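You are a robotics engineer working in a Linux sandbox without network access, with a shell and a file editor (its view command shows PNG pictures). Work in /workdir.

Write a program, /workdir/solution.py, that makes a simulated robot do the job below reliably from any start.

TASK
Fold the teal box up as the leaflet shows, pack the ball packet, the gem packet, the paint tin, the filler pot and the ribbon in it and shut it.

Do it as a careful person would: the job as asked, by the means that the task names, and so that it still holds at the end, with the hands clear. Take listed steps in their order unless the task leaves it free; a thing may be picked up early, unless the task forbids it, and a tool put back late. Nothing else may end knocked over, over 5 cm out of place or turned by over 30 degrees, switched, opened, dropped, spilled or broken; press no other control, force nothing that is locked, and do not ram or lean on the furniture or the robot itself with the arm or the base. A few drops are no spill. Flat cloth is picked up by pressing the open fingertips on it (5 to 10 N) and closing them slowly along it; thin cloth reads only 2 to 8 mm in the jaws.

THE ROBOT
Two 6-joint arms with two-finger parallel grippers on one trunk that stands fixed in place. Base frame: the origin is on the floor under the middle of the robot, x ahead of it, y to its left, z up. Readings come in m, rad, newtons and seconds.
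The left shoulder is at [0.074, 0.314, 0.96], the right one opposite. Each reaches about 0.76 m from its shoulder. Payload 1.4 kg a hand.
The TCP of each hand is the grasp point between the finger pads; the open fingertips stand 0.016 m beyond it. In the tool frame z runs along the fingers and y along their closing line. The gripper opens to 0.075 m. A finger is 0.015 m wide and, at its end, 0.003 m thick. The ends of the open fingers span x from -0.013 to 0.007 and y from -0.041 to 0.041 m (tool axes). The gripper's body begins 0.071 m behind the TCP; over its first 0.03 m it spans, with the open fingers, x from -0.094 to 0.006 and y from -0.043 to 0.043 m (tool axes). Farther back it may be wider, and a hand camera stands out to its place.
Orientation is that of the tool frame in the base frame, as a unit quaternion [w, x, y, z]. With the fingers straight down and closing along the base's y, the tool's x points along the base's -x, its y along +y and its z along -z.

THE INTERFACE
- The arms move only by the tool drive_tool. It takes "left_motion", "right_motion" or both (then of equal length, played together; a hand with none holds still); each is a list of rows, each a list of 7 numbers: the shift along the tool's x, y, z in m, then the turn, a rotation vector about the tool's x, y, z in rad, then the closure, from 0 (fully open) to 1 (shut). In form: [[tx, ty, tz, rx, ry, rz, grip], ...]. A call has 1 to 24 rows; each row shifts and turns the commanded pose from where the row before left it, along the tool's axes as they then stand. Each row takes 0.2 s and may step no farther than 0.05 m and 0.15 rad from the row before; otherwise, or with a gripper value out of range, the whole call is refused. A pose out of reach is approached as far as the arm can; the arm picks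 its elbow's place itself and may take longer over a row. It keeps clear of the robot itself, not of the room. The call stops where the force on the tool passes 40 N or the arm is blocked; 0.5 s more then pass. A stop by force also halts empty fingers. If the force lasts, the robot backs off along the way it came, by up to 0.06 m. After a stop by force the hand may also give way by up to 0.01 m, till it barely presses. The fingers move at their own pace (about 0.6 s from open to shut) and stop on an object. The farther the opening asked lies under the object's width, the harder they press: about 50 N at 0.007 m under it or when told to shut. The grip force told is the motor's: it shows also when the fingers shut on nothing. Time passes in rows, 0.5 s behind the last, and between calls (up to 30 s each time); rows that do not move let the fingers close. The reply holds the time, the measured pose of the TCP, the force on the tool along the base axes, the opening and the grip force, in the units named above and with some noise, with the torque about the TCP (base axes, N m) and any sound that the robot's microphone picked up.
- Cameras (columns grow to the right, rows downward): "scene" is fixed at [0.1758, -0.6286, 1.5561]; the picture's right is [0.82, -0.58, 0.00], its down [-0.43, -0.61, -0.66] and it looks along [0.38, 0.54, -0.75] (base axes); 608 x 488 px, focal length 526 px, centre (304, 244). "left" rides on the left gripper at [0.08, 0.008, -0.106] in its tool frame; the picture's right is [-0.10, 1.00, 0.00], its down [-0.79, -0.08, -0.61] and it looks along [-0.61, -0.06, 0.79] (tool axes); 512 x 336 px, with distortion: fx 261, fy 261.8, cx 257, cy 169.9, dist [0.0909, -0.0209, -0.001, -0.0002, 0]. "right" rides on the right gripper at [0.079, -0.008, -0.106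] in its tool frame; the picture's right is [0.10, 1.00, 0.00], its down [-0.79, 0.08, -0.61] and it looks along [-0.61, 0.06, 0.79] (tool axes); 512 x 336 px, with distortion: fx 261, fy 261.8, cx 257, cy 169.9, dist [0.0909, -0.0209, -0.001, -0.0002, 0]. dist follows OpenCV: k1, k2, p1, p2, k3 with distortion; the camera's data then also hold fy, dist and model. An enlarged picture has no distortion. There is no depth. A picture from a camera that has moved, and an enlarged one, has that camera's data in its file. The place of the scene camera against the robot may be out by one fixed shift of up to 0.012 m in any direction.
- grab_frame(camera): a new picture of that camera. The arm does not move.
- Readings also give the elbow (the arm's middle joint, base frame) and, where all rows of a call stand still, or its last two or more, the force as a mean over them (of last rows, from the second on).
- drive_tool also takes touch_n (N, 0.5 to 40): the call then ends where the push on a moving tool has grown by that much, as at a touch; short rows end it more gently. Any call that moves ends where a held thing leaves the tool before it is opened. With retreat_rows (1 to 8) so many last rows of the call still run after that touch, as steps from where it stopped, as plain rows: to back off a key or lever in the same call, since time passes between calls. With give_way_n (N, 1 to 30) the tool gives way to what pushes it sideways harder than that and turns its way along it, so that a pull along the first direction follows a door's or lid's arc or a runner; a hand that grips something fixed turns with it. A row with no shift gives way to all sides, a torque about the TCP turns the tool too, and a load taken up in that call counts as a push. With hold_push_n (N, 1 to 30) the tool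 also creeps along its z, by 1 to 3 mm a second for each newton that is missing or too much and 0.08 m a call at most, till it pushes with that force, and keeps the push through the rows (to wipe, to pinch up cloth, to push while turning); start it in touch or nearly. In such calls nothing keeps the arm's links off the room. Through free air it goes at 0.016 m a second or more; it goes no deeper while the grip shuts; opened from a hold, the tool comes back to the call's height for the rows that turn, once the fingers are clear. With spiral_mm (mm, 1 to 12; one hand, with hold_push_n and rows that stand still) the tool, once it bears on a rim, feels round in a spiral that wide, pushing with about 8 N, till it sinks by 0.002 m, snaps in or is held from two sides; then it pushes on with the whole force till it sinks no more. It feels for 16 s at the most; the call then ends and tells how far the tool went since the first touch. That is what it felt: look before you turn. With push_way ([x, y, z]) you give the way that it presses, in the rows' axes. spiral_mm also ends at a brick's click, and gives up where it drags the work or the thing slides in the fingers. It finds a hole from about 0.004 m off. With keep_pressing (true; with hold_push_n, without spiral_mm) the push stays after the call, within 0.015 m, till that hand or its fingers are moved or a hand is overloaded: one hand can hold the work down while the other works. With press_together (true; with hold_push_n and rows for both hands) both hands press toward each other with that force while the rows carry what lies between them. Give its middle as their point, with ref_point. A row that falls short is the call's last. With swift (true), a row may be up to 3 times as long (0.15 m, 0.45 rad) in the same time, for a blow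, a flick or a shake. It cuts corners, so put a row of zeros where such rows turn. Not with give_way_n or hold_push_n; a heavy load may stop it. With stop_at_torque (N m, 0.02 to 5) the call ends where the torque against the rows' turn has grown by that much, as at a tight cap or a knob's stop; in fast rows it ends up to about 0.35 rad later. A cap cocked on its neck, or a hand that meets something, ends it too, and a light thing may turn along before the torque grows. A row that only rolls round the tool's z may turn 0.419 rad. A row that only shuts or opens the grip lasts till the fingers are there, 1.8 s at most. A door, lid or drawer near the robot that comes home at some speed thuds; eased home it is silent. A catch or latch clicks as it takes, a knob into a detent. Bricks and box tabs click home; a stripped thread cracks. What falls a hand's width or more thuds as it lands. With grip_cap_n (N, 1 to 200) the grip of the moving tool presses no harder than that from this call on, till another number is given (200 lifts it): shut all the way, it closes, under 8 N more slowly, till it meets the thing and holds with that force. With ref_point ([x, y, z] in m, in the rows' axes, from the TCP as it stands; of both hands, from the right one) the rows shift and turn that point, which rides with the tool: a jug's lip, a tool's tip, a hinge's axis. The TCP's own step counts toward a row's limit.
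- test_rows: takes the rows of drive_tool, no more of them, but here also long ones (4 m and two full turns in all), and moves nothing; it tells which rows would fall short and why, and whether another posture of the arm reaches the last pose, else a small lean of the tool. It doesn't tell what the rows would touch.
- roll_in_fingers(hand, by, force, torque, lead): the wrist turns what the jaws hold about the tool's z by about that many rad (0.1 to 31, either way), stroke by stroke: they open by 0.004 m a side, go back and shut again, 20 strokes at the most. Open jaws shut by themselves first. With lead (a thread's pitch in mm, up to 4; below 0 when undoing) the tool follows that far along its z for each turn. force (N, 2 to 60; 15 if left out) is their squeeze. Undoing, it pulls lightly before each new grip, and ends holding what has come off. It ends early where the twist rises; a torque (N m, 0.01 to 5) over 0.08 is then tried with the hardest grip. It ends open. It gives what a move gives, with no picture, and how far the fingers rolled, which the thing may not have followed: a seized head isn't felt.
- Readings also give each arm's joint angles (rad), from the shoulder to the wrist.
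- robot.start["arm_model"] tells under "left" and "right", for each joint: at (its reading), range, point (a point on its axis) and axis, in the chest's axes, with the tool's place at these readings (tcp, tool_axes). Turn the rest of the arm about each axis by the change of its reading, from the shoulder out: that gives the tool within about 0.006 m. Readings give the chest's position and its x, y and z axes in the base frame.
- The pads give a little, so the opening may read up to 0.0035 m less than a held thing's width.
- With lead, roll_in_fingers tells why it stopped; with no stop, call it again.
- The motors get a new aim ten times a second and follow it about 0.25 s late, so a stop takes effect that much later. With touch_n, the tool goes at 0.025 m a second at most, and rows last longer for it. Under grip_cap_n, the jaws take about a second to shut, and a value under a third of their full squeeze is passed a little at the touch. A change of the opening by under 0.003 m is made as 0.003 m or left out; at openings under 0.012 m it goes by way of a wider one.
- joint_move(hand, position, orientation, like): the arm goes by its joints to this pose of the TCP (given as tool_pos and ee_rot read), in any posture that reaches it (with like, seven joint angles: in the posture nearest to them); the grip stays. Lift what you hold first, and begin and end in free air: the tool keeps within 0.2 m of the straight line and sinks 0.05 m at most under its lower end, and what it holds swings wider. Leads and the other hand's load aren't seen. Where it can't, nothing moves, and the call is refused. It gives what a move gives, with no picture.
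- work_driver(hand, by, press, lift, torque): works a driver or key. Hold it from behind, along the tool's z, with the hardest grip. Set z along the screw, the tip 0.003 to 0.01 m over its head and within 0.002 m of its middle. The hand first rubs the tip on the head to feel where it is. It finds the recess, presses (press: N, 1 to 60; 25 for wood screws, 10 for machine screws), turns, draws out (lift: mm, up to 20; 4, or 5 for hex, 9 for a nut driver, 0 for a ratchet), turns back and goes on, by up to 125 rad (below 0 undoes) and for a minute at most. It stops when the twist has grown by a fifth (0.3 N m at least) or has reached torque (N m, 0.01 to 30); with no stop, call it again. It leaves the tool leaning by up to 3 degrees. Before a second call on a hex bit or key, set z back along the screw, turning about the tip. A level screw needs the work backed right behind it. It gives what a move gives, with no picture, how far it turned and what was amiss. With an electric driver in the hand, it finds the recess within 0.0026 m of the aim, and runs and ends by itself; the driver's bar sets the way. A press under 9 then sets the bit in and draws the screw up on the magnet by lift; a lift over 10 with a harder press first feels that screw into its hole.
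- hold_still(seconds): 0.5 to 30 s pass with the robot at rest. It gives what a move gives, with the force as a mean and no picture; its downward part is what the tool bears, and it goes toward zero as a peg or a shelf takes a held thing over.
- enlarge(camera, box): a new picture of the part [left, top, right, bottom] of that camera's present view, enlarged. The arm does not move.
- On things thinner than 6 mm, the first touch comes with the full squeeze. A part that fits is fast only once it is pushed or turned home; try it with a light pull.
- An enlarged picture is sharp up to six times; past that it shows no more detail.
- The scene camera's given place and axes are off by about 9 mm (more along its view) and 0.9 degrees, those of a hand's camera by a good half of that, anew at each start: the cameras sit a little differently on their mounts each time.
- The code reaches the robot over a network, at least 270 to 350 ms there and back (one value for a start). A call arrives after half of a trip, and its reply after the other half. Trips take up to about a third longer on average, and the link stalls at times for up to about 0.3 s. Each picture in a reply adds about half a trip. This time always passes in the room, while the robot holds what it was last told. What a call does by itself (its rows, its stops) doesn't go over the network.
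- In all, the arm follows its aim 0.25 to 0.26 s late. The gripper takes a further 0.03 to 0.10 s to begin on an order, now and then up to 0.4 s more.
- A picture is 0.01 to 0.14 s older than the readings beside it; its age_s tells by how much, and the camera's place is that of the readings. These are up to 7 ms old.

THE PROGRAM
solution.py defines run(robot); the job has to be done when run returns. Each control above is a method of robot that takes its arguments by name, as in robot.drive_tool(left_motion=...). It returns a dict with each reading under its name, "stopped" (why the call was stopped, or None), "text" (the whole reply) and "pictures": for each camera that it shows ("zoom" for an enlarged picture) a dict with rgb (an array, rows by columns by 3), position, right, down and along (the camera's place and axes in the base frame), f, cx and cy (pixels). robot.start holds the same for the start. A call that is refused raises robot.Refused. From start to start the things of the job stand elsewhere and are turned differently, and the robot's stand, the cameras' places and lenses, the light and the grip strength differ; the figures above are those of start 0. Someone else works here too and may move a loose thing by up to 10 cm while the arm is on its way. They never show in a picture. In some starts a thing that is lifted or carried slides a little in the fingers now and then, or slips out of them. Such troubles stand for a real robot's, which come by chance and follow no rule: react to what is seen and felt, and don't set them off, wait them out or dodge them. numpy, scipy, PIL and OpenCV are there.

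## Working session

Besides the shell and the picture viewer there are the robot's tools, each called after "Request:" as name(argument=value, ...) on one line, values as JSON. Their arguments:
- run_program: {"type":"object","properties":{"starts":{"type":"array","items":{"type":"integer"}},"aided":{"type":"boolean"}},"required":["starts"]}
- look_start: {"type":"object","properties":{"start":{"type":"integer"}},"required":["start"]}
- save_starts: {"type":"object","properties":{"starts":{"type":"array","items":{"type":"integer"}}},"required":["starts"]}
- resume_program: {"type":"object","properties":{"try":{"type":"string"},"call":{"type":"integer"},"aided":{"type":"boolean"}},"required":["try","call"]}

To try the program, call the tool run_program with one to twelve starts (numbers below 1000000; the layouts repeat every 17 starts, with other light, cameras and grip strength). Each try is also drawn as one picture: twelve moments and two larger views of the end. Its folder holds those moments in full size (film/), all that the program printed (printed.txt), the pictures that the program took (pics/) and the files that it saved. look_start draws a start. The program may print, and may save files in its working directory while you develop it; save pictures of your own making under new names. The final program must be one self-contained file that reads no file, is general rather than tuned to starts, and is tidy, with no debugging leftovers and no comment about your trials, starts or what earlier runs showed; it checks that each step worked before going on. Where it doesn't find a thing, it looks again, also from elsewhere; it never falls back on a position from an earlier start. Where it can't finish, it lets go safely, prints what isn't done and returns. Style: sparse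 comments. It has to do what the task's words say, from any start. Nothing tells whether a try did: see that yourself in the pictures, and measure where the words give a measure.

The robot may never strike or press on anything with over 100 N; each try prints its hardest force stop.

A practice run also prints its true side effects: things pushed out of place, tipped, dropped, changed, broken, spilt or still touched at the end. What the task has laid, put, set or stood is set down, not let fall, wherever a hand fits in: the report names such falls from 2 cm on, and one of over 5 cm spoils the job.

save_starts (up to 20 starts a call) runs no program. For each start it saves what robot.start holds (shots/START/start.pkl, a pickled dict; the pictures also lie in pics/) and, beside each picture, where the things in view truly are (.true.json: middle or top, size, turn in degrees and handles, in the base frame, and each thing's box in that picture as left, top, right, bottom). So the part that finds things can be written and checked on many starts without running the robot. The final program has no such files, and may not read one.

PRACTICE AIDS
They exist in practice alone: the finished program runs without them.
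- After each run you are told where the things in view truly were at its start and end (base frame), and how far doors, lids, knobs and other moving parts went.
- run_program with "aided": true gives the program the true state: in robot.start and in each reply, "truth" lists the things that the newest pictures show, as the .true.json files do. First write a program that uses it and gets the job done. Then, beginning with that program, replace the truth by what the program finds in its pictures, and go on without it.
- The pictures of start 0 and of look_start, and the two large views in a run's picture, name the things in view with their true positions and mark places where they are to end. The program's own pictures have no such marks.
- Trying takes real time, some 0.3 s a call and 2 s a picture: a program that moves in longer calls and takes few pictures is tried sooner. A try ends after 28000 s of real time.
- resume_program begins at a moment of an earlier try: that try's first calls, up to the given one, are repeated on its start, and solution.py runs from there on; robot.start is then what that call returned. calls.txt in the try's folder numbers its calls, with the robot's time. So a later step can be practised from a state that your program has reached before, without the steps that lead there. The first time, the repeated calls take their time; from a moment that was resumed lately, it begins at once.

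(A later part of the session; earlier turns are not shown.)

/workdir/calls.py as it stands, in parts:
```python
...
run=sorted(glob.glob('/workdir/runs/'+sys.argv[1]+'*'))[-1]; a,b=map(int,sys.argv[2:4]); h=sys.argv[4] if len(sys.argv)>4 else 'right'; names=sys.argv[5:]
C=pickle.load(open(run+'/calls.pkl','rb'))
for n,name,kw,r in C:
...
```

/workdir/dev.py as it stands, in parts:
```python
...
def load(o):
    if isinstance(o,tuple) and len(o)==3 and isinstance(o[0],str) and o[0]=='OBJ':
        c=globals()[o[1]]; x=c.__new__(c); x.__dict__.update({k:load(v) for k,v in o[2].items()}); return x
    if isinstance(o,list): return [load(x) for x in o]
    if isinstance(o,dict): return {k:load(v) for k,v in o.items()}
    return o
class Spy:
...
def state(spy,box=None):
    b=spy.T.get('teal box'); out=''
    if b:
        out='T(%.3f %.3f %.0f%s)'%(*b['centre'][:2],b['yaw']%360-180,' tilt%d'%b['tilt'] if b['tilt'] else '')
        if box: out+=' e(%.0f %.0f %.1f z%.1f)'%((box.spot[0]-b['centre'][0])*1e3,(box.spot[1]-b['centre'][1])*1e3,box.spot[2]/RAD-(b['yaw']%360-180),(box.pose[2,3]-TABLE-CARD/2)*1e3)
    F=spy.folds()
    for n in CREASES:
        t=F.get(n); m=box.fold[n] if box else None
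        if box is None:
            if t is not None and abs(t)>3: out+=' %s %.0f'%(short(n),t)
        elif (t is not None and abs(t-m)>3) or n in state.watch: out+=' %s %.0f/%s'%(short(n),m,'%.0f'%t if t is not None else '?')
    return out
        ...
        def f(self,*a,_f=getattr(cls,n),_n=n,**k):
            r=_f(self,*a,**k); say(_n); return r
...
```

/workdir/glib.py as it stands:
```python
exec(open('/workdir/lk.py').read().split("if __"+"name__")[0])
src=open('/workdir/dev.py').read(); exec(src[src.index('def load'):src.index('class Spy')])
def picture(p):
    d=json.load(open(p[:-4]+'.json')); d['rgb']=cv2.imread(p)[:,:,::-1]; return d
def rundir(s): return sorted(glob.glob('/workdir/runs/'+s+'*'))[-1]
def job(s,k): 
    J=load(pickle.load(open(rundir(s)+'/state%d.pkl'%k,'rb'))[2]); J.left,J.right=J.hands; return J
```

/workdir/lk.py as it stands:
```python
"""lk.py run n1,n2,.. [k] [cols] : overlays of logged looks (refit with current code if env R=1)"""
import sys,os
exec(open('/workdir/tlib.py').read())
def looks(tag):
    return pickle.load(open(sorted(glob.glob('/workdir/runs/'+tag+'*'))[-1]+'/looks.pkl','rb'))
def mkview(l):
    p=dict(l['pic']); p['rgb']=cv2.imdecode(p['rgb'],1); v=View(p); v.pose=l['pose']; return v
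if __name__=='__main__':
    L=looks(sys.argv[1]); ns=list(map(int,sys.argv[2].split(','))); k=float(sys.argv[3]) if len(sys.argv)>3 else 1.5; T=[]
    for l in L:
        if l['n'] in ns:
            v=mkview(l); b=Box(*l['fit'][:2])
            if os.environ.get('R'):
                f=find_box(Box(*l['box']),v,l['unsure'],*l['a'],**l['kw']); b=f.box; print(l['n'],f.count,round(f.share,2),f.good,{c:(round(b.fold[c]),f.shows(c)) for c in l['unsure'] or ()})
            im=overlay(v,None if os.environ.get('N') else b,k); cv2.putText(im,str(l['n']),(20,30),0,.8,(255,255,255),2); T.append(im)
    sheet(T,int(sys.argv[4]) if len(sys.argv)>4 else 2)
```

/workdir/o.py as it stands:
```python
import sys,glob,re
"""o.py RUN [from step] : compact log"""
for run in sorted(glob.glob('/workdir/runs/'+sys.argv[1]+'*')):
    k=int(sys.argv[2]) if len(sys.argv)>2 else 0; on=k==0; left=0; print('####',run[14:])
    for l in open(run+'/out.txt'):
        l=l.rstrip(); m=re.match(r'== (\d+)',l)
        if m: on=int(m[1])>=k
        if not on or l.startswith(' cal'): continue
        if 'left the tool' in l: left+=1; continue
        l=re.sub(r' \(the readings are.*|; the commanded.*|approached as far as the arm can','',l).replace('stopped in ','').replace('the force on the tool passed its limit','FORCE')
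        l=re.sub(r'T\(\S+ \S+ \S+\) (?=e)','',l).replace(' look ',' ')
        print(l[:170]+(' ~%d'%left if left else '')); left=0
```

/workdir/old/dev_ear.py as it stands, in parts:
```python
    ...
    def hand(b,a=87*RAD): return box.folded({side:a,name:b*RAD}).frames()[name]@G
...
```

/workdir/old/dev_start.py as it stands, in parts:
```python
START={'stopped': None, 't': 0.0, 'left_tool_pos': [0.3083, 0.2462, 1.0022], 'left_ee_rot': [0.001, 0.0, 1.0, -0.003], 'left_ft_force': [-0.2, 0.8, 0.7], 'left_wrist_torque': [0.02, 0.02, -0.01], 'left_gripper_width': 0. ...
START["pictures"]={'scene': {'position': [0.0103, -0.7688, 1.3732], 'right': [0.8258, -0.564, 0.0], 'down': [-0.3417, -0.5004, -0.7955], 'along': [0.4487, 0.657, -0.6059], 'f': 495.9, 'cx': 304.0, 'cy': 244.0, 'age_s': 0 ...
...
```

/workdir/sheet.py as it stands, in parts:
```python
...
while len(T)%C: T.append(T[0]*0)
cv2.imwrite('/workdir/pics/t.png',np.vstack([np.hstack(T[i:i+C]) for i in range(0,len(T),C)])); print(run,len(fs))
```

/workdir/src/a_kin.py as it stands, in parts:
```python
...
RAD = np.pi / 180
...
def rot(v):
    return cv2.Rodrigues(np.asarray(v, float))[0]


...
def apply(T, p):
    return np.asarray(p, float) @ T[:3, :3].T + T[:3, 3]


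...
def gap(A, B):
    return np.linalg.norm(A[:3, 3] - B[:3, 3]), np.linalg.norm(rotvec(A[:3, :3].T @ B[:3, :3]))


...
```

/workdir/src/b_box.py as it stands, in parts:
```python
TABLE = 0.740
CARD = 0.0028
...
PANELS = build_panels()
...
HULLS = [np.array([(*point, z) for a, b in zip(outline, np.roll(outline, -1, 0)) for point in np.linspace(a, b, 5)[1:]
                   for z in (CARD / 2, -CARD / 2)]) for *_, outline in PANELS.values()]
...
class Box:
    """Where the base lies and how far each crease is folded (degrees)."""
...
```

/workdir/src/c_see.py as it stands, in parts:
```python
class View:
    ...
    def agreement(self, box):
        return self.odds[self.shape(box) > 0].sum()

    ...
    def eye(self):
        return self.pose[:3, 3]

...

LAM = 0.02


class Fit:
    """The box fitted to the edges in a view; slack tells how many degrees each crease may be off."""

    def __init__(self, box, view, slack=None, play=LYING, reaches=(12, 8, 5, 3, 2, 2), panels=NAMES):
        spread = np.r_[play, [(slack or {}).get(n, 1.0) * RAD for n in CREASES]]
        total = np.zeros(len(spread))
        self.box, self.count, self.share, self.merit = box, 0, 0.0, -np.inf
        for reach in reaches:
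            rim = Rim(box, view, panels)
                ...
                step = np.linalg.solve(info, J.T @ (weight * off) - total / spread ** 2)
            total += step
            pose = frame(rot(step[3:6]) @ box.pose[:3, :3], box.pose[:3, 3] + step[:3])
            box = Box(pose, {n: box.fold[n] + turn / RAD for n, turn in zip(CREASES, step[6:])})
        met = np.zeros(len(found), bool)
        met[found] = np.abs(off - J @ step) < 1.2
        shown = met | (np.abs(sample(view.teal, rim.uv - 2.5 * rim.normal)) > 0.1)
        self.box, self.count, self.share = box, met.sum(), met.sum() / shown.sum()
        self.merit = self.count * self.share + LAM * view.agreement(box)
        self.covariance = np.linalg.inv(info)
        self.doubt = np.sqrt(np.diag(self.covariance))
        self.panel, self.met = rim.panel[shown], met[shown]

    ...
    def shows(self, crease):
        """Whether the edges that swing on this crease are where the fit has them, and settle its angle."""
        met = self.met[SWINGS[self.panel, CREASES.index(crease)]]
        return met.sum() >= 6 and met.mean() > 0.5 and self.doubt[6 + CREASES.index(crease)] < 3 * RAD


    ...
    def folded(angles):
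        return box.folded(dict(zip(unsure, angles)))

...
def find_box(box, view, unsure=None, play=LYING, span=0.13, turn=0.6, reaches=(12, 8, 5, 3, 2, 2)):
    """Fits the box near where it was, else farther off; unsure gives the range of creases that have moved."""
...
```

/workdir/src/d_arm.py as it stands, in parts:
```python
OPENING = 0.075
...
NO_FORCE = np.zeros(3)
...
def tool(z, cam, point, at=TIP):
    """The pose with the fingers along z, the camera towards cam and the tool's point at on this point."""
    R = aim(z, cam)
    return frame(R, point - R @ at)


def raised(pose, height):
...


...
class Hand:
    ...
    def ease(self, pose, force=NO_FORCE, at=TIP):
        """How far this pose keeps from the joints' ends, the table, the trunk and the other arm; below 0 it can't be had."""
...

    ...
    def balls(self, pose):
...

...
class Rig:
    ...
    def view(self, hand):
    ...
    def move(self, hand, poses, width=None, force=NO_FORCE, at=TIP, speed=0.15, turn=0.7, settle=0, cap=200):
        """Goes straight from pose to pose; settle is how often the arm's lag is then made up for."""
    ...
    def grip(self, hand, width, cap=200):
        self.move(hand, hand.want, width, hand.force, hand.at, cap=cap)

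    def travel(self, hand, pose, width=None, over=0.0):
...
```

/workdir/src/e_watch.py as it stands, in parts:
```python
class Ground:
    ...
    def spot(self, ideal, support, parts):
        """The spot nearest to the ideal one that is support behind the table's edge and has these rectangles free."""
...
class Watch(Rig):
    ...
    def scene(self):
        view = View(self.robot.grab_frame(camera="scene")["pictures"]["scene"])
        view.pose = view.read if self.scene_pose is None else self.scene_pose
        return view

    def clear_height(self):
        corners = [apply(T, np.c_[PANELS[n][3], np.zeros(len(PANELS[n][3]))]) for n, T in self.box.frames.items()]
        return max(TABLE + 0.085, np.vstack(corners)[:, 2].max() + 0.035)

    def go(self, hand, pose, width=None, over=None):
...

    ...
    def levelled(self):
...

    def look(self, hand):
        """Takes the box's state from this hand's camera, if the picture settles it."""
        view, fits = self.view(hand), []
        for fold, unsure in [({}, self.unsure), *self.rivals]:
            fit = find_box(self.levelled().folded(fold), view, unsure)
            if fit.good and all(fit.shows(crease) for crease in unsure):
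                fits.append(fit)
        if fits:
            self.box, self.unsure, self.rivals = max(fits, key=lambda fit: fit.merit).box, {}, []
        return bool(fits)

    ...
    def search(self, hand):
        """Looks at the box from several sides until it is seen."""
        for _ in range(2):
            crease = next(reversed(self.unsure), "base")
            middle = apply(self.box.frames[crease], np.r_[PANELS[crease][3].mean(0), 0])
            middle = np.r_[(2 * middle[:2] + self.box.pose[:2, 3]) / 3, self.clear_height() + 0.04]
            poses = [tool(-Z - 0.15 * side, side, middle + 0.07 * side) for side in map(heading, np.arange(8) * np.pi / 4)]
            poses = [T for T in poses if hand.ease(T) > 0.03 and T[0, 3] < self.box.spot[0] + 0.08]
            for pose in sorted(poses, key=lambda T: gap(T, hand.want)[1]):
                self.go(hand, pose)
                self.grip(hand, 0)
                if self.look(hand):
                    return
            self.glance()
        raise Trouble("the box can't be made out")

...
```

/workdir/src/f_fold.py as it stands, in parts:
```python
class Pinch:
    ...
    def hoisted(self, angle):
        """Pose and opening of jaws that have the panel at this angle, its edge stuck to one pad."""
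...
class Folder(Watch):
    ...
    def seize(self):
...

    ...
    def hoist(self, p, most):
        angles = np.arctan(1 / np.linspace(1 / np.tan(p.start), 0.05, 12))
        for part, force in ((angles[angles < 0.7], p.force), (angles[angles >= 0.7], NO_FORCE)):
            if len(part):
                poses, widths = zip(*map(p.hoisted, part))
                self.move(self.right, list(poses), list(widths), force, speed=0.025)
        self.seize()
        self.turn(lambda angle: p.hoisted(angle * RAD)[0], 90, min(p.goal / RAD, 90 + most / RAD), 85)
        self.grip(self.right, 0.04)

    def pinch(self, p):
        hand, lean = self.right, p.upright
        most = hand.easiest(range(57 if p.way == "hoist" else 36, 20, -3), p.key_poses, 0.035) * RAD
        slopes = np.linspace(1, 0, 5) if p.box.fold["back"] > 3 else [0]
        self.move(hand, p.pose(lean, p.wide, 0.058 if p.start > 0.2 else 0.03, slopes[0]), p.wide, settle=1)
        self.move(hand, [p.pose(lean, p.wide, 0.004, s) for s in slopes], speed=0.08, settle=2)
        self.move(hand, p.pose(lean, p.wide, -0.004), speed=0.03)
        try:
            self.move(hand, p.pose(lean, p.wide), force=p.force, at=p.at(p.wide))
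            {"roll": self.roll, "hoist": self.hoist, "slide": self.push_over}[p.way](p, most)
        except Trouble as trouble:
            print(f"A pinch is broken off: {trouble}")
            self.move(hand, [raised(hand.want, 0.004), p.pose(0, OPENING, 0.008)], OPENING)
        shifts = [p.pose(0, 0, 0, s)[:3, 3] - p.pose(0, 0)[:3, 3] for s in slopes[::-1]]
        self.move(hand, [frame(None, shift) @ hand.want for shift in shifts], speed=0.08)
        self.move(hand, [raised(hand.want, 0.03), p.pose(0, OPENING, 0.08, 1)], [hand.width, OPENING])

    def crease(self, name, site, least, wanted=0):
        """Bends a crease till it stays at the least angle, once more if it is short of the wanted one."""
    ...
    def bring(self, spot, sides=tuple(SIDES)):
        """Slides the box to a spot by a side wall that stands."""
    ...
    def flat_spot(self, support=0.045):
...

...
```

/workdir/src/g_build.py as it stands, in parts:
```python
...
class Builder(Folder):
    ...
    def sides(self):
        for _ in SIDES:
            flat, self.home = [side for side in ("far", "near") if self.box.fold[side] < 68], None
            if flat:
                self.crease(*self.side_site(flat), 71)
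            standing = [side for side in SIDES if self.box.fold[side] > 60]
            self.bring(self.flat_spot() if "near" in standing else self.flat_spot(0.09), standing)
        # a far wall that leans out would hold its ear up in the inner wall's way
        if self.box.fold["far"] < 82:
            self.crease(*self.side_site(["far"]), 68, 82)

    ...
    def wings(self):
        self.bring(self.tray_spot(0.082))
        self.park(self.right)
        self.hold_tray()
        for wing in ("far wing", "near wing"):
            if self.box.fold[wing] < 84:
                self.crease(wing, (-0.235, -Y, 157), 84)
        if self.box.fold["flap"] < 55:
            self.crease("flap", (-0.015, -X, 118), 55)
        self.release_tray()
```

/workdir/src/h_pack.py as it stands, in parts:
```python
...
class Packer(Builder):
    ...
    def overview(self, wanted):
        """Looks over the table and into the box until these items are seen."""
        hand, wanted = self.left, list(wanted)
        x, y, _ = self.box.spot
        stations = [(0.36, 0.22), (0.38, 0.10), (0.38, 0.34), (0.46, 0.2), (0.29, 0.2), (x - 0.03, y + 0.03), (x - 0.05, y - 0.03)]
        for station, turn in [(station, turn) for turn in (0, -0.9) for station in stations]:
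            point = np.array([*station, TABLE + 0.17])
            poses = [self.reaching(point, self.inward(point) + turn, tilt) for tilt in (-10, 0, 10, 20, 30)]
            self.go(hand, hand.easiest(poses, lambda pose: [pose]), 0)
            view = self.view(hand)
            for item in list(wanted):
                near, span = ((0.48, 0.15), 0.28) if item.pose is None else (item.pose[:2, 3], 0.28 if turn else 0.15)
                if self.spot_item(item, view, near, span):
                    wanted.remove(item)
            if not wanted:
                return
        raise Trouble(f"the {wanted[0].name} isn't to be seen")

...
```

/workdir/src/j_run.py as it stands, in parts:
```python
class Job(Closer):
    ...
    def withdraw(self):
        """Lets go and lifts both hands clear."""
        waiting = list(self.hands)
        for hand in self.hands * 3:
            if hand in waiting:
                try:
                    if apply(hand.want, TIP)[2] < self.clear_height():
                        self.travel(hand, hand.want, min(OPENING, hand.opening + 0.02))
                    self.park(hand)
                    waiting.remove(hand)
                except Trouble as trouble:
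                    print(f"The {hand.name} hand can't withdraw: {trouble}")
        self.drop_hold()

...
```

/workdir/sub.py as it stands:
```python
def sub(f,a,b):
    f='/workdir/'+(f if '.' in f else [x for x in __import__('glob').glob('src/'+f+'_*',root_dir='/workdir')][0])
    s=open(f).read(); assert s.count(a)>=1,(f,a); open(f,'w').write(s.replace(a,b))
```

```bash
cd /workdir && cat > /tmp/tg.py <<'E'
exec(open('/workdir/glib.py').read())
def tk(back,lid,tilt,flap,lever):
    frames = Box(np.eye(4), {"back": back, "lid": lid, "flap": flap}).frames
    point = apply(frames["flap"], [0.01, -0.3024 - lever / 1000, -CARD / 2])
    normal, across = frames["lid"][:3, 2], rot(X * tilt * RAD) @ -Y
    width = (apply(frames["lid"], [0, -0.25, -CARD / 2]) - point) @ normal / (across @ normal)
    print((back,lid,tilt,flap,lever),'front',point[1:]*1e3,'rear',(point+width*across)[1:]*1e3,'w %.1f'%(width*1e3),'fold',apply(frames["flap"],[0,-.3024,-CARD/2])[1:]*1e3,'tip',apply(frames["flap"],[0,-.3453,-CARD/2])[1:]*1e3)
for s in ((62, 0, 70, 34), (63, -4, 85, 28), (65, -7, 102, 25), (66, -9, 116, 25),(69, -10, 118, 24), (73, -10, 116, 24), (78, -10, 112, 20)): tk(89,*s)
print()
for s in eval(sys.argv[1]): tk(85,*s)
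E
python3 /tmp/tg.py "((66,0,66,34),(67,-4,83,28),(69,-7,100,25),(71,-9,114,25),(74,-10,117,24),(78,-10,117,24),(82,-10,116,20))"; for r in 22 18 28; do python3 o.py 074_start$r 10 | grep -E "tuck|press" | head -11 | cut -c1-120; done; python3 /tmp/tk.py 074_start28 775 800 2>&1 | head -40
```

```text
(89, 62, 0, 70, 34) front [ 81.5 110.8] rear [ 13.6 110.8] w 67.8 fold [ 55.8 133.1] tip [ 88.2 105. ]
(89, 63, -4, 85, 28) front [ 72.7 106.9] rear [ 17.7 110.7] w 55.0 fold [ 57.4 130.3] tip [80.8 94.4]
(89, 65, -7, 102, 25) front [ 66.2 100.6] rear [ 18.6 106.4] w 48.0 fold [ 60.2 124.9] tip [70.5 83.2]
(89, 66, -9, 116, 25) front [61.  96.9] rear [ 17.7 103.8] w 43.8 fold [ 61.4 121.9] tip [60.7 79. ]
(89, 69, -10, 118, 24) front [62.3 90.1] rear [19.1 97.7] w 43.9 fold [ 64.8 114. ] tip [60.3 71.3]
(89, 73, -10, 116, 24) front [65.4 79.5] rear [15.9 88.2] w 50.2 fold [ 68.7 103.3] tip [62.7 60.8]
(89, 78, -10, 112, 20) front [69.4 69.8] rear [17.8 78.9] w 52.4 fold [72.5 89.6] tip [65.8 47.2]

(85, 66, 0, 66, 34) front [ 79.2 112.5] rear [ 13.4 112.5] w 65.8 fold [ 52. 133.] tip [ 86.3 107.2]
(85, 67, -4, 83, 28) front [ 69.7 107.2] rear [ 15.1 111.1] w 54.8 fold [ 53.7 130.2] tip [78.3 95. ]
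(85, 69, -7, 100, 25) front [ 63.3 100.7] rear [ 15.5 106.6] w 48.2 fold [ 56.4 124.7] tip [68.3 83.5]
(85, 71, -9, 114, 25) front [58.9 94.2] rear [ 13.9 101.3] w 45.5 fold [ 58.9 119.2] tip [58.9 76.3]
(85, 74, -10, 117, 24) front [59.6 87.3] rear [14.9 95.2] w 45.5 fold [ 62.1 111.2] tip [57.7 68.5]
(85, 78, -10, 117, 24) front [61.7 76.7] rear [10.9 85.6] w 51.6 fold [ 65.8 100.3] tip [58.4 58.1]
(85, 82, -10, 116, 20) front [64.3 69.8] rear [13.9 78.7] w 51.2 fold [68.8 89.3] tip [59.1 47.5]
  #771 tuck [62, 0, 70, 34] T(0.379 -0.050 1) top 80 inner 99 lid 61 flap 65 nw 94 fw 88
  #774 tuck [63, -4, 85, 28] T(0.379 -0.050 1) top 80 inner 99 lid 63 flap 78 nw 94 fw 88
  #777 tuck [65, -7, 102, 25] T(0.379 -0.050 1) top 80 inner 99 lid 70 flap 90 nw 94 fw 88
  #780 tuck [66, -9, 116, 25] T(0.379 -0.050 1) top 80 inner 99 lid 72 flap 95 nw 93 fw 88
  #783 tuck [69, -10, 118, 24] T(0.379 -0.050 1) top 80 inner 99 lid 74 flap 94 nw 93 fw 88
  #786 tuck [73, -10, 116, 24] T(0.379 -0.050 1) top 80 inner 99 lid 78 flap 93 nw 93 fw 88
  #789 tuck [78, -10, 112, 20] T(0.379 -0.050 1) top 81 inner 98 lid 78 flap 92 nw 93 fw 88
  #819 press (89, 81, 10, 52) 0.0001 T(0.378 -0.056 3) top 81 inner 98 back 45 nbe 88 nw 93 fbe 88
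  #821 press (89, 86, 15, 52) -0.0003 T(0.378 -0.056 3) top 81 inner 98 back 45 nbe 88 nw 93 fbe 88
  #823 press (90, 90, 15, 52) -0.0013 T(0.378 -0.056 3) top 81 inner 98 back 45 nbe 88 nw 93 fbe 88
  #825 press (90, 92, 15, 52) -0.0006 T(0.378 -0.056 3) top 81 inner 98 back 45 nbe 88 nw 93 fbe 88
  #829 tuck [62, 0, 70, 34] T(0.370 -0.158 2) top 81 inner 98 lid 62 flap 75 nw 88 fw 93
  #832 tuck [63, -4, 85, 28] T(0.370 -0.158 2) top 81 inner 98 lid 67 flap 87 nw 88 fw 93
  #835 tuck [65, -7, 102, 25] T(0.370 -0.158 2) top 81 inner 98 lid 70 flap 101 nw 88 fw 93
  #838 tuck [66, -9, 116, 25] T(0.370 -0.158 2) top 81 inner 98 lid 71 flap 111 nw 88 fw 93
  #841 tuck [69, -10, 118, 24] T(0.370 -0.158 2) top 81 inner 98 lid 73 flap 112 nw 88 fw 92
  #844 tuck [73, -10, 116, 24] T(0.370 -0.159 2) top 81 inner 98 lid 77 flap 112 nw 88 fw 92
  #847 tuck [78, -10, 112, 20] T(0.370 -0.159 2) top 81 inner 98 lid 81 flap 111 nw 88 fw 91
  #852 press (89, 81, 10, 52) -0.0018 T(0.370 -0.159 2) top 81 inner 98 lid 85 flap 92 nw 88
  #854 press (89, 86, 15, 52) 0.0003 T(0.370 -0.159 2) top 81 inner 98 lid 87 flap 91 nw 88
  #856 press (90, 90, 15, 52) 0.0004 T(0.370 -0.159 2) top 81 inner 98 lid 92 flap 88 nw 88
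  #858 press (90, 92, 15, 52) 0.0025 T(0.370 -0.159 2) top 81 inner 98 lid 92 flap 87 nw 88
  #775 tuck [62, 0, 70, 34] T(0.361 -0.110 9) top 81 inner 98 lid 62 flap 64 nw 91 fw 89
  #778 tuck [63, -4, 85, 28] T(0.361 -0.110 9) top 81 inner 98 lid 65 flap 77 nw 91 fw 89
  #781 tuck [65, -7, 102, 25] T(0.361 -0.110 9) top 81 inner 98 lid 71 flap 89 nw 91 fw 89
  #784 tuck [66, -9, 116, 25] T(0.361 -0.111 9) top 81 inner 98 lid 72 flap 96 nw 91 fw 89
  #787 tuck [69, -10, 118, 24] T(0.361 -0.111 9) top 81 inner 98 lid 74 flap 98 nw 90 fw 89
  #790 tuck [73, -10, 116, 24] T(0.361 -0.111 9) top 81 inner 98 lid 78 flap 98 nw 90 fw 89
  #793 tuck [78, -10, 112, 20] T(0.361 -0.111 9) top 81 inner 98 lid 82 flap 93 nw 90 fw 89
  #798 press (89, 81, 10, 52) -0.0006 T(0.361 -0.111 9) top 81 inner 98 lid 84 flap 92 nw 90
  #800 press (89, 86, 15, 52) -0.0001 T(0.361 -0.111 9) top 81 inner 98 lid 90 flap 90 nw 90
  #802 press (90, 90, 15, 52) 0.0028 T(0.361 -0.111 9) top 81 inner 98 lid 93 flap 87 nw 90 fw 89
  #804 press (90, 92, 15, 52) 0.0025 T(0.361 -0.111 9) top 81 inner 98 lid 95 flap 85 nw 90 fw 89
775 drive front [ 12.7  82.8 111.1] rear [ 12.8  15.1 111.2] tilt -0 w67.7 0N [-0.2  0.7  1. ]
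      {'flap': 64.1, 'lid': 62.2}
776 drive front [ 14.   75.3 107.5] rear [ 14.4  20.5 110.4] tilt -3 w54.8 0N [-0.7 -0.4  0.8]
      {'flap': 75.6, 'lid': 63.9}
777 drive front [ 13.8  74.2 107.1] rear [ 13.7  19.5 110.5] tilt -4 w54.8 0N [-1.  -1.6  0.5]
      {'flap': 76.7, 'lid': 64.4}
778 drive front [ 14.1  74.1 106.8] rear [ 14.2  19.5 110.7] tilt -4 w54.8 0N [-0.7 -1.5  1.5]
      {'flap': 76.9, 'lid': 65.1}
779 drive front [ 14.7  63.8 102.2] rear [ 14.7  16.5 108.6] tilt -8 w47.7 1N [-1.5 -1.4  1.5]
      {'flap': 88.9, 'lid': 70.6}
780 drive front [ 14.7  64.3 101.8] rear [ 14.7  17.1 108.1] tilt -8 w47.7 1N [-3.4 -1.6  1.6]
      {'flap': 88.9, 'lid': 70.8}
781 drive front [ 14.4  65.5 100.2] rear [ 14.   18.1 106.3] tilt -7 w47.7 0N [1.2 1.4 2.6]
      {'flap': 88.9, 'lid': 71.3}
782 drive front [14.4 61.7 96.3] rear [ 14.1  18.2 102.8] tilt -9 w44.0 1N [-3.8 -1.4  0.4]
      {'flap': 95.5, 'lid': 72.7}
783 drive front [14.4 61.6 96.4] rear [ 14.3  18.1 103.1] tilt -9 w44.0 1N [-0.6  0.6  0.7]
      {'flap': 95.8, 'lid': 72.6}
784 drive front [14.1 61.2 97.9] rear [ 14.1  17.7 104.7] tilt -9 w44.0 1N [-0.8  0.4  0. ]
      {'flap': 96.3, 'lid': 72.2}
785 drive front [14.3 62.4 92.3] rear [14.2 19.1 99.9] tilt -10 w44.0 1N [-1.5  0.2  1.7]
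      {'flap': 97.8, 'lid': 74.0}
786 drive front [14.5 62.6 92.2] rear [14.6 19.3 99.8] tilt -10 w44.0 2N [-1.4  2.7  2. ]
      {'flap': 97.8, 'lid': 74.1}
787 drive front [14.4 62.4 91. ] rear [14.3 19.1 98.8] tilt -10 w44.0 1N [-0.8  1.   1.4]
      {'flap': 98.0, 'lid': 74.3}
788 drive front [14.7 64.7 83.3] rear [14.7 15.3 92.6] tilt -11 w50.3 1N [0.8 2.4 2.6]
      {'flap': 97.6, 'lid': 76.1}
789 drive front [14.6 65.5 79.6] rear [14.6 16.  88.7] tilt -10 w50.3 1N [-0.6  2.6  1.8]
      {'flap': 97.7, 'lid': 77.9}
790 drive front [14.4 65.5 78.7] rear [14.4 16.  87.6] tilt -10 w50.3 1N [0.1 3.6 2.1]
      {'flap': 97.6, 'lid': 78.3}
791 drive front [14.6 69.  69.2] rear [14.5 16.6 78.5] tilt -10 w53.3 1N [0.1 1.7 2.8]
      {'flap': 93.6, 'lid': 82.3}
792 drive front [14.5 69.2 69.1] rear [14.4 16.7 78.4] tilt -10 w53.3 1N [0.9 1.6 1.8]
      {'flap': 93.4, 'lid': 82.4}
793 drive front [14.4 69.1 69.1] rear [14.3 16.6 78.4] tilt -10 w53.3 1N [0.3 1.5 2.5]
      {'flap': 93.3, 'lid': 82.4}
794 drive front [ 0.7 84.3 64.9] rear [ 1.3  9.9 74.9] tilt -8 w75.1 0N [-0.8 -2.9  0.8]
      {'flap': 92.4, 'lid': 82.9}
```

```bash
cd /workdir && cat > /tmp/st.py <<'E'
exec(open('/workdir/glib.py').read())
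J=job('074_start22',10); h=J.right; h.others=J.left.balls(tool(-Z,-X,np.array([.29,.48,.96])))
for mid in ((.39,-.12),(.39,-.25),(.43,-.12),(.43,-.25)):
  for H in (.16,.2,.24,.28,.32):
    out=[]
    for tilt,off in ((.15,.07),(0,.03),(.45,.13)):
        out.append(' '.join('%4d'%(100*h.ease(tool(-Z-tilt*s,s,np.r_[mid,TABLE+H]+off*s))) for s in map(heading,np.arange(2,7)*np.pi/4)))
    print(mid,H,' | '.join(out))
E
python3 /tmp/st.py
```

```text
(0.39, -0.12) 0.16  -13   30   32   39   35 |    1   26   25   25   26 |  -58   21   14   23   35
(0.39, -0.12) 0.2  -13   14   30   32   19 |    1   11   10    9   10 |  -65    5   19   29   20
(0.39, -0.12) 0.24  -24   -1   14   16    3 |   -3   -5   -6   -6   -5 |  -72  -10   28   35    4
(0.39, -0.12) 0.28  -51  -19   -1    0  -13 |  -21  -24  -26  -26  -24 |  -78  -28   19   26  -12
(0.39, -0.12) 0.32  -71  -42  -20  -18  -34 |  -45  -51  -58  -60  -53 |  -83  -52    3   10  -31
(0.39, -0.25) 0.16   16   39   32   39   31 |   33   32   31   32   33 |  -13   22   13   22   13
(0.39, -0.25) 0.2    9   26   35   31   16 |   18   17   16   16   17 |  -20   27   18   29    0
(0.39, -0.25) 0.24   -6   10   19   15    0 |    2    1    0    0    1 |  -38   11   27   24  -16
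(0.39, -0.25) 0.28  -23   -6    3   -1  -16 |  -14  -15  -16  -16  -15 |  -62   -4   22    8  -33
(0.39, -0.25) 0.32  -45  -23  -13  -18  -35 |  -33  -35  -36  -36  -34 |  -86  -21    7   -6  -55
(0.43, -0.12) 0.16   -8   25   39   44   28 |    5   18   16   16   18 |  -55   20   21   29   29
(0.43, -0.12) 0.2  -18    9   27   28   12 |    5    2    0    0    2 |  -62    5   29   39   14
(0.43, -0.12) 0.24  -46   -7   11   12   -3 |  -12  -15  -18  -18  -15 |  -68  -11   36   43   -1
(0.43, -0.12) 0.28  -61  -28   -6   -4  -23 |  -35  -42  -53  -55  -43 |  -74  -32   23   27  -20
(0.43, -0.12) 0.32  -67  -62  -27  -25  -61 |  -63  -62  -61  -61  -61 |  -79  -68    7   11  -43
(0.43, -0.25) 0.16   19   38   40   44   26 |   27   26   25   25   27 |  -12   28   22   28    9
(0.43, -0.25) 0.2    3   23   33   28   11 |   12   11   10   10   12 |  -30   29   28   38   -5
(0.43, -0.25) 0.24  -13    7   17   12   -5 |   -3   -5   -6   -5   -4 |  -55   14   35   28  -22
(0.43, -0.25) 0.28  -33   -9    1   -4  -23 |  -22  -24  -25  -25  -22 |  -74   -2   28   12  -43
(0.43, -0.25) 0.32  -70  -29  -16  -22  -49 |  -46  -52  -56  -54  -48 |  -80  -19   13   -3  -77
```

```bash
cd /workdir && python3 - <<'E'
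from sub import sub
sub('c','LAM = 0.02\n\n\nclass Fit:','class Fit:')
sub('c','LAM * view.agreement(box)','0.02 * view.agreement(box)')
# arm
sub('d','''        self.move(hand, hand.want, width, hand.force, hand.at, cap=cap)
''','''        self.move(hand, [hand.want] * 3, width, hand.force, hand.at, cap=cap)
''')
# watch
sub('e','''        corners = [apply(T, np.c_[PANELS[n][3], np.zeros(len(PANELS[n][3]))]) for n, T in self.box.frames.items()]
        return max(TABLE + 0.085, np.vstack(corners)[:, 2].max() + 0.035)
''','''        """A height that clears the box, wherever its unsure creases stand."""
        ranges = itertools.product(*(np.linspace(low, high, 4) for low, high in self.unsure.values()))
        boxes = [self.box.folded(dict(zip(self.unsure, angles))) for angles in ranges]
        top = max(apply(T, corners)[:, 2].max() for box in boxes for T, corners in zip(box.frames.values(), HULLS))
        return max(TABLE + 0.085, top + (0.02 if self.unsure else 0.035))
''')
sub('e','''        view, fits = self.view(hand), []
        for fold, unsure in [({}, self.unsure), *self.rivals]:
            fit = find_box(self.levelled().folded(fold), view, unsure)
            if fit.good and all(fit.shows(crease) for crease in unsure):
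                fits.append(fit)
        if fits:
''','''        view = self.view(hand)
        states = [({}, self.unsure), *self.rivals]
        tried = [(find_box(self.levelled().folded(fold), view, unsure), unsure) for fold, unsure in states]
        enough = max(fit.merit for fit, _ in tried) - 20
        fits = [fit for fit, unsure in tried if fit.good and fit.merit > enough and all(map(fit.shows, unsure))]
        if fits:
''')
sub('e','''            poses = [tool(-Z - 0.15 * side, side, middle + 0.07 * side) for side in map(heading, np.arange(8) * np.pi / 4)]
            poses = [T for T in poses if hand.ease(T) > 0.03 and T[0, 3] < self.box.spot[0] + 0.08]
            for pose in sorted(poses, key=lambda T: gap(T, hand.want)[1]):
                self.go(hand, pose)
                self.grip(hand, 0)
                if self.look(hand):
                    return
''','''            for lean, distance in ((0.15, 0.07), (0.4, 0.14)):
                poses = [tool(-Z - lean * side, side, middle + distance * side) for side in map(heading, np.arange(8) * np.pi / 4)]
                poses = [T for T in poses if hand.ease(T) > 0.03 and T[0, 3] < self.box.spot[0] + 0.08]
                for pose in sorted(poses, key=lambda T: gap(T, hand.want)[1]):
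                    self.go(hand, pose, 0)
                    if self.look(hand):
                        return
''')
# fold
sub('f','''        for part, force in ((angles[angles < 0.7], p.force), (angles[angles >= 0.7], NO_FORCE)):
            if len(part):
                poses, widths = zip(*map(p.hoisted, part))
                self.move(self.right, list(poses), list(widths), force, speed=0.025)
        self.seize()
''','''        low, high = ([p.hoisted(angle) for angle in part] for part in (angles[angles < 0.7], angles[angles >= 0.7]))
        if low:
            self.move(self.right, [pose for pose, _ in low], [width for _, width in low], p.force, speed=0.025)
        self.move(self.right, [pose for pose, _ in high], 0, 0.5 * p.force, speed=0.015, cap=15)
        self.move(self.right, self.right.want, cap=15)
        self.seize()
''')
sub('f','''            self.move(hand, [raised(hand.want, 0.004), p.pose(0, OPENING, 0.008)], OPENING)
''','''            self.move(hand, [raised(hand.want, 0.004)] * 3, min(OPENING, hand.opening + 0.03))
''')
sub('g','''            self.bring(self.flat_spot() if "near" in standing else self.flat_spot(0.09), standing)
''','''            self.bring(self.flat_spot(0.09 if "near" not in standing else 0.07 if "far" not in standing else 0.045), standing)
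''')
sub('g','''            if self.box.fold[wing] < 84:
                self.crease(wing, (-0.235, -Y, 157), 84)
''','''            if self.box.fold[wing] < 84:
                self.crease(wing, (-0.235, -Y, 157), 84, 88)
''')
sub('j','for hand in self.hands * 3:','for hand in self.hands[::-1] * 3:')
E
grep -n "flat_spot" src/*.py | head -20; python3 o.py 074_start26 9 | head -60 | cut -c1-150
```

```text
src/f_fold.py:213:    def flat_spot(self, support=0.045):
src/g_build.py:19:            self.bring(self.flat_spot(0.09 if "near" not in standing else 0.07 if "far" not in standing else 0.045), standing)
src/g_build.py:81:        self.bring(self.flat_spot())
src/g_build.py:108:            self.bring(self.flat_spot())
src/g_build.py:149:            self.bring(self.flat_spot())
src/g_build.py:239:                    self.bring(self.flat_spot())
#### 074_start26
== 9 packing #573 t=1184
  #599 ball packet 0.94 z8 [-13.  -8.]
  #621 ball packet 1.00 seat [20. 18.] true in box (20 19 12) yaw -14 tilt 0
  #623 gem packet 0.92 z8 [-1.  3.]
Trouble with the gem packet: something is in the way
  #652 gem packet 0.98 z8 [-4. -6.]
  #654 gem packet 0.91 z8 [-2.  3.]
  #677 gem packet 0.92 seat [-25.  -6.] true in box (-28 -4 21) yaw -5 tilt 29
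  #679 paint tin 1.00 z8 [-1. -4.]
  #701 paint tin 0.89 seat [-34.  35.] true in box (-36 38 12) yaw 72 tilt 0
  #703 filler pot 0.98 z8 [-3. -4.]
Trouble with the filler pot: the fingers have missed
  #714 no filler pot (span 0.04)
  #716 no filler pot (span 0.15)
  #720 filler pot 0.97 z8 [-4. -4.]
  #741 filler pot 0.99 seat [-26. -58.] true in box (-26 -58 12) yaw 25 tilt 0
  #744 ribbon 1.00 z8 [-4. -5.]
  #766 ribbon 0.98 seat [ 35. -38.] true in box (33 -37 11) yaw 27 tilt 0
  #769 ball packet 0.99 seat [29. 18.] true in box (28 18 12) yaw -13 tilt 0
  #772 gem packet 0.83 seat [-26.  -9.] true in box (-27 -5 21) yaw -2 tilt 29
  #775 paint tin 0.92 seat [-33.  35.] true in box (-36 38 12) yaw 72 tilt 0
  #778 filler pot 1.00 seat [-25. -58.] true in box (-26 -58 12) yaw 25 tilt 0
  #781 ribbon 0.98 seat [ 33. -38.] true in box (33 -37 11) yaw 27 tilt 0
== 10 shutting the lid #781 t=1613
  #790 steady [-43.6  80.1  49.3] T(0.393 -0.025 1) top 80 inner 99 nbe 87 fbe 87
 #803 r n131 0.92 UNSHOWN e(-6 -6 -0.3 z0.3) back 18/? lid 2/-1 flap 65/62
 #806 r n273 0.86 e(-1 -4 -0.3 z0.4) back 19/? lid 1/-1 flap 61/62 nw 88/91
  #806 prop T(0.394 -0.027 1) top 81 inner 99 flap 62 nw 91
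  #814 swung 8 T(0.394 -0.027 1) top 81 inner 99 lid 62 flap 62 nw 91 fw 87
  #817 tuck [62, 0, 70, 34] T(0.394 -0.026 1) top 81 inner 98 lid 63 flap 64 nw 91 fw 87
  #820 tuck [63, -4, 85, 28] T(0.394 -0.026 1) top 81 inner 98 lid 65 flap 75 nw 91 fw 87
  #823 tuck [65, -7, 102, 25] T(0.394 -0.026 1) top 81 inner 98 lid 72 flap 89 nw 91 fw 87
  #826 tuck [66, -9, 116, 25] T(0.394 -0.027 1) top 81 inner 98 lid 73 flap 95 nw 90 fw 87
  #829 tuck [69, -10, 118, 24] T(0.394 -0.027 1) top 81 inner 98 lid 76 flap 96 nw 90 fw 87
  #832 tuck [73, -10, 116, 24] T(0.394 -0.027 1) top 81 inner 98 lid 80 flap 96 nw 90 fw 87
  #834 tuck [78, -10, 112, 20] T(0.394 -0.027 1) top 81 inner 98 lid 82 flap 92 nw 90 fw 88
 #837 r n72 0.95 e(-3 -4 -0.4 z0.7) lid 81/83
  #839 press (89, 81, 10, 52) -0.0007 T(0.394 -0.027 1) top 81 inner 98 lid 84 flap 92 nw 90 fw 88
  #841 press (89, 86, 15, 52) -0.0002 T(0.394 -0.027 1) top 81 inner 98 lid 88 flap 91 nw 90 fw 88
  #843 press (90, 90, 15, 52) 0.0018 T(0.394 -0.027 1) top 81 inner 98 lid 92 flap 88 nw 90 fw 88
  #845 press (90, 92, 15, 52) 0.0009 T(0.394 -0.027 1) top 81 inner 98 lid 94 flap 86 nw 90 fw 88
 #851 r n67 0.94 e(-3 -7 -0.4 z0.1) lid 89/94 flap 89/85
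== end #856 t=1769 T(0.394 -0.027 1) back 88 nbe 90
```

```bash
cd /workdir && python3 - <<'E'
exec(open('/workdir/glib.py').read())
d=rundir('074_start26'); fs=sorted(glob.glob(d+'/pics/*left.png'),key=lambda f:int(f.split('/')[-1].split('_')[0]))
C=pickle.load(open(d+'/calls.pkl','rb')); G=[n for n,name,kw,r in C if name=='grab_frame' and kw['camera']=='left']
fs=fs[-len(G):]; M=dict(zip(G,fs)); print([n for n in G if n>573]); T=[]
for n in (599,621,623,677,703,714):
    im=cv2.imread(M[n]); cv2.putText(im,str(n),(20,30),0,.8,(255,255,255),2); T.append(im)
cv2.imwrite('pics/t.png',np.vstack([np.hstack(T[:3]),np.hstack(T[3:])]))
last={}
for n,name,kw,r in C:
    if 573<n<745:
        if 'truth' in r:
            for t in r['truth']:
                if t['name'] in('ball packet','gem packet','filler pot','teal box') and last.get(t['name'])!=t['centre']: last[t['name']]=t['centre']; print(n,t['name'],t['centre'],t['yaw'],t['tilt'])
        if 'left_motion' in kw and (595<n<620 or 700<n<714): print('   ',n,np.array(r['left_tool_pos'])*1e3,r['left_gripper_width'],r['left_gripper_force'])
E
```

```text
[577, 579, 581, 583, 585, 587, 589, 591, 593, 595, 597, 599, 609, 620, 621, 623, 634, 652, 654, 665, 676, 677, 679, 689, 700, 701, 703, 714, 716, 718, 720, 729, 740, 741, 744, 753, 765, 766, 768, 769, 771, 772, 774, 775, 777, 778, 780, 781, 784]
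574 teal box [0.391, -0.022, 0.741] -179.0 0
577 gem packet [0.617, 0.171, 0.757] -77.0 0
579 ball packet [0.686, 0.229, 0.758] -77.0 0
579 filler pot [0.537, 0.152, 0.758] -77.0 0
    596 [459.8 203.7 926.5] 0.0 42.3
    598 [626.9 207.6 851. ] 0.0749 0.1
    600 [654.2 219.3 809.1] 0.0749 0.1
    601 [652.2 220.9 806.8] 0.0749 0.0
    602 [667.5 223.7 782.9] 0.0749 0.0
    603 [668.  223.6 782.3] 0.0749 0.1
604 ball packet [0.686, 0.231, 0.762] -78.0 0
    604 [666.9 224.1 780.3] 0.0571 7.2
606 ball packet [0.68, 0.232, 0.827] -78.0 1
    606 [660.8 225.9 846.6] 0.0571 6.8
607 ball packet [0.428, 0.0, 0.821] 171.0 22
    607 [430.3   6.6 846.4] 0.0571 7.7
608 ball packet [0.415, -0.006, 0.822] 166.0 22
    608 [418.2  -0.7 847.4] 0.0571 7.0
610 ball packet [0.411, -0.006, 0.823] 166.0 22
    610 [414.5  -0.9 847.8] 0.0571 6.9
611 ball packet [0.411, -0.007, 0.785] 166.0 22
    611 [414.1  -1.8 810.2] 0.0571 6.4
612 ball packet [0.41, -0.006, 0.782] 166.0 22
    612 [413.   -1.5 806.9] 0.0571 7.1
613 ball packet [0.41, -0.007, 0.761] 166.0 21
    613 [412.7  -2.3 786.2] 0.0571 7.1
614 ball packet [0.41, -0.006, 0.76] 166.0 20
    614 [412.7  -1.6 783.8] 0.0571 7.0
615 teal box [0.391, -0.023, 0.741] -179.0 0
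615 ball packet [0.411, -0.005, 0.757] 167.0 11
    615 [413.1   0.3 778.9] 0.0571 7.1
616 ball packet [0.411, -0.004, 0.753] 167.0 0
    616 [412.1  -0.7 773.4] 0.066 0.1
    617 [411.7   0.3 792.9] 0.066 0.0
    618 [412.   -1.  822.6] 0.066 0.1
    619 [409.7  -2.3 884. ] 0.0749 0.0
629 gem packet [0.62, 0.171, 0.759] -77.0 0
631 gem packet [0.613, 0.172, 0.827] -77.0 0
632 gem packet [0.472, 0.027, 0.821] -32.0 18
633 gem packet [0.363, -0.025, 0.819] 0.0 8
635 gem packet [0.36, -0.025, 0.818] 0.0 8
636 gem packet [0.362, -0.028, 0.785] 0.0 7
637 gem packet [0.362, -0.026, 0.78] 0.0 7
639 teal box [0.392, -0.023, 0.741] -179.0 0
639 ball packet [0.415, -0.005, 0.754] 167.0 0
639 gem packet [0.365, -0.029, 0.771] 1.0 7
640 ball packet [0.414, -0.005, 0.753] 167.0 0
640 gem packet [0.501, 0.042, 0.827] -38.0 4
641 gem packet [0.612, 0.17, 0.838] -75.0 13
642 gem packet [0.617, 0.169, 0.797] -75.0 13
643 gem packet [0.617, 0.17, 0.791] -75.0 13
645 gem packet [0.618, 0.17, 0.773] -75.0 13
646 gem packet [0.617, 0.17, 0.762] -75.0 13
647 gem packet [0.618, 0.17, 0.762] -75.0 13
648 gem packet [0.619, 0.168, 0.757] -75.0 0
660 gem packet [0.622, 0.169, 0.757] -76.0 0
662 gem packet [0.61, 0.17, 0.825] -76.0 1
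663 gem packet [0.464, 0.024, 0.817] -30.0 20
664 gem packet [0.363, -0.028, 0.816] 1.0 9
667 gem packet [0.363, -0.028, 0.781] 1.0 9
668 gem packet [0.363, -0.027, 0.777] 1.0 9
669 teal box [0.393, -0.023, 0.741] -179.0 0
669 ball packet [0.421, -0.005, 0.753] 167.0 0
669 gem packet [0.367, -0.029, 0.767] 1.0 18
670 teal box [0.394, -0.023, 0.741] -179.0 0
670 gem packet [0.367, -0.029, 0.762] 1.0 29
671 gem packet [0.367, -0.03, 0.762] 1.0 29
673 gem packet [0.366, -0.027, 0.762] -4.0 29
694 gem packet [0.366, -0.028, 0.762] -3.0 29
696 gem packet [0.366, -0.027, 0.762] -1.0 29
697 ball packet [0.422, -0.005, 0.753] 168.0 0
697 gem packet [0.367, -0.027, 0.762] -1.0 29
    702 [508.2 154.9 854.3] 0.0749 0.0
704 filler pot [0.582, 0.177, 0.758] -80.0 0
    704 [521.2 152.6 809.7] 0.07 0.1
    705 [519.6 154.8 803.6] 0.07 0.2
    706 [521.  155.  804.5] 0.07 0.0
    707 [528.3 152.1 775.5] 0.07 0.1
    708 [530.9 152.2 776.5] 0.07 0.1
    709 [530.8 152.1 776.2] 0.0 31.7
    711 [530.7 152.1 776.1] 0.0079 0.0
    712 [530.1 152.4 831.2] 0.0079 0.1
    713 [537.6 153.4 882. ] 0.0749 0.0
725 filler pot [0.583, 0.179, 0.759] -80.0 0
727 filler pot [0.582, 0.18, 0.824] -80.0 1
728 filler pot [0.369, -0.077, 0.815] -154.0 2
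730 filler pot [0.368, -0.079, 0.816] -154.0 2
731 filler pot [0.369, -0.081, 0.781] -154.0 2
732 filler pot [0.369, -0.08, 0.778] -154.0 2
733 filler pot [0.368, -0.081, 0.757] -154.0 2
734 gem packet [0.367, -0.028, 0.762] -1.0 29
734 filler pot [0.369, -0.081, 0.754] -154.0 1
736 filler pot [0.369, -0.081, 0.753] -154.0 0
```

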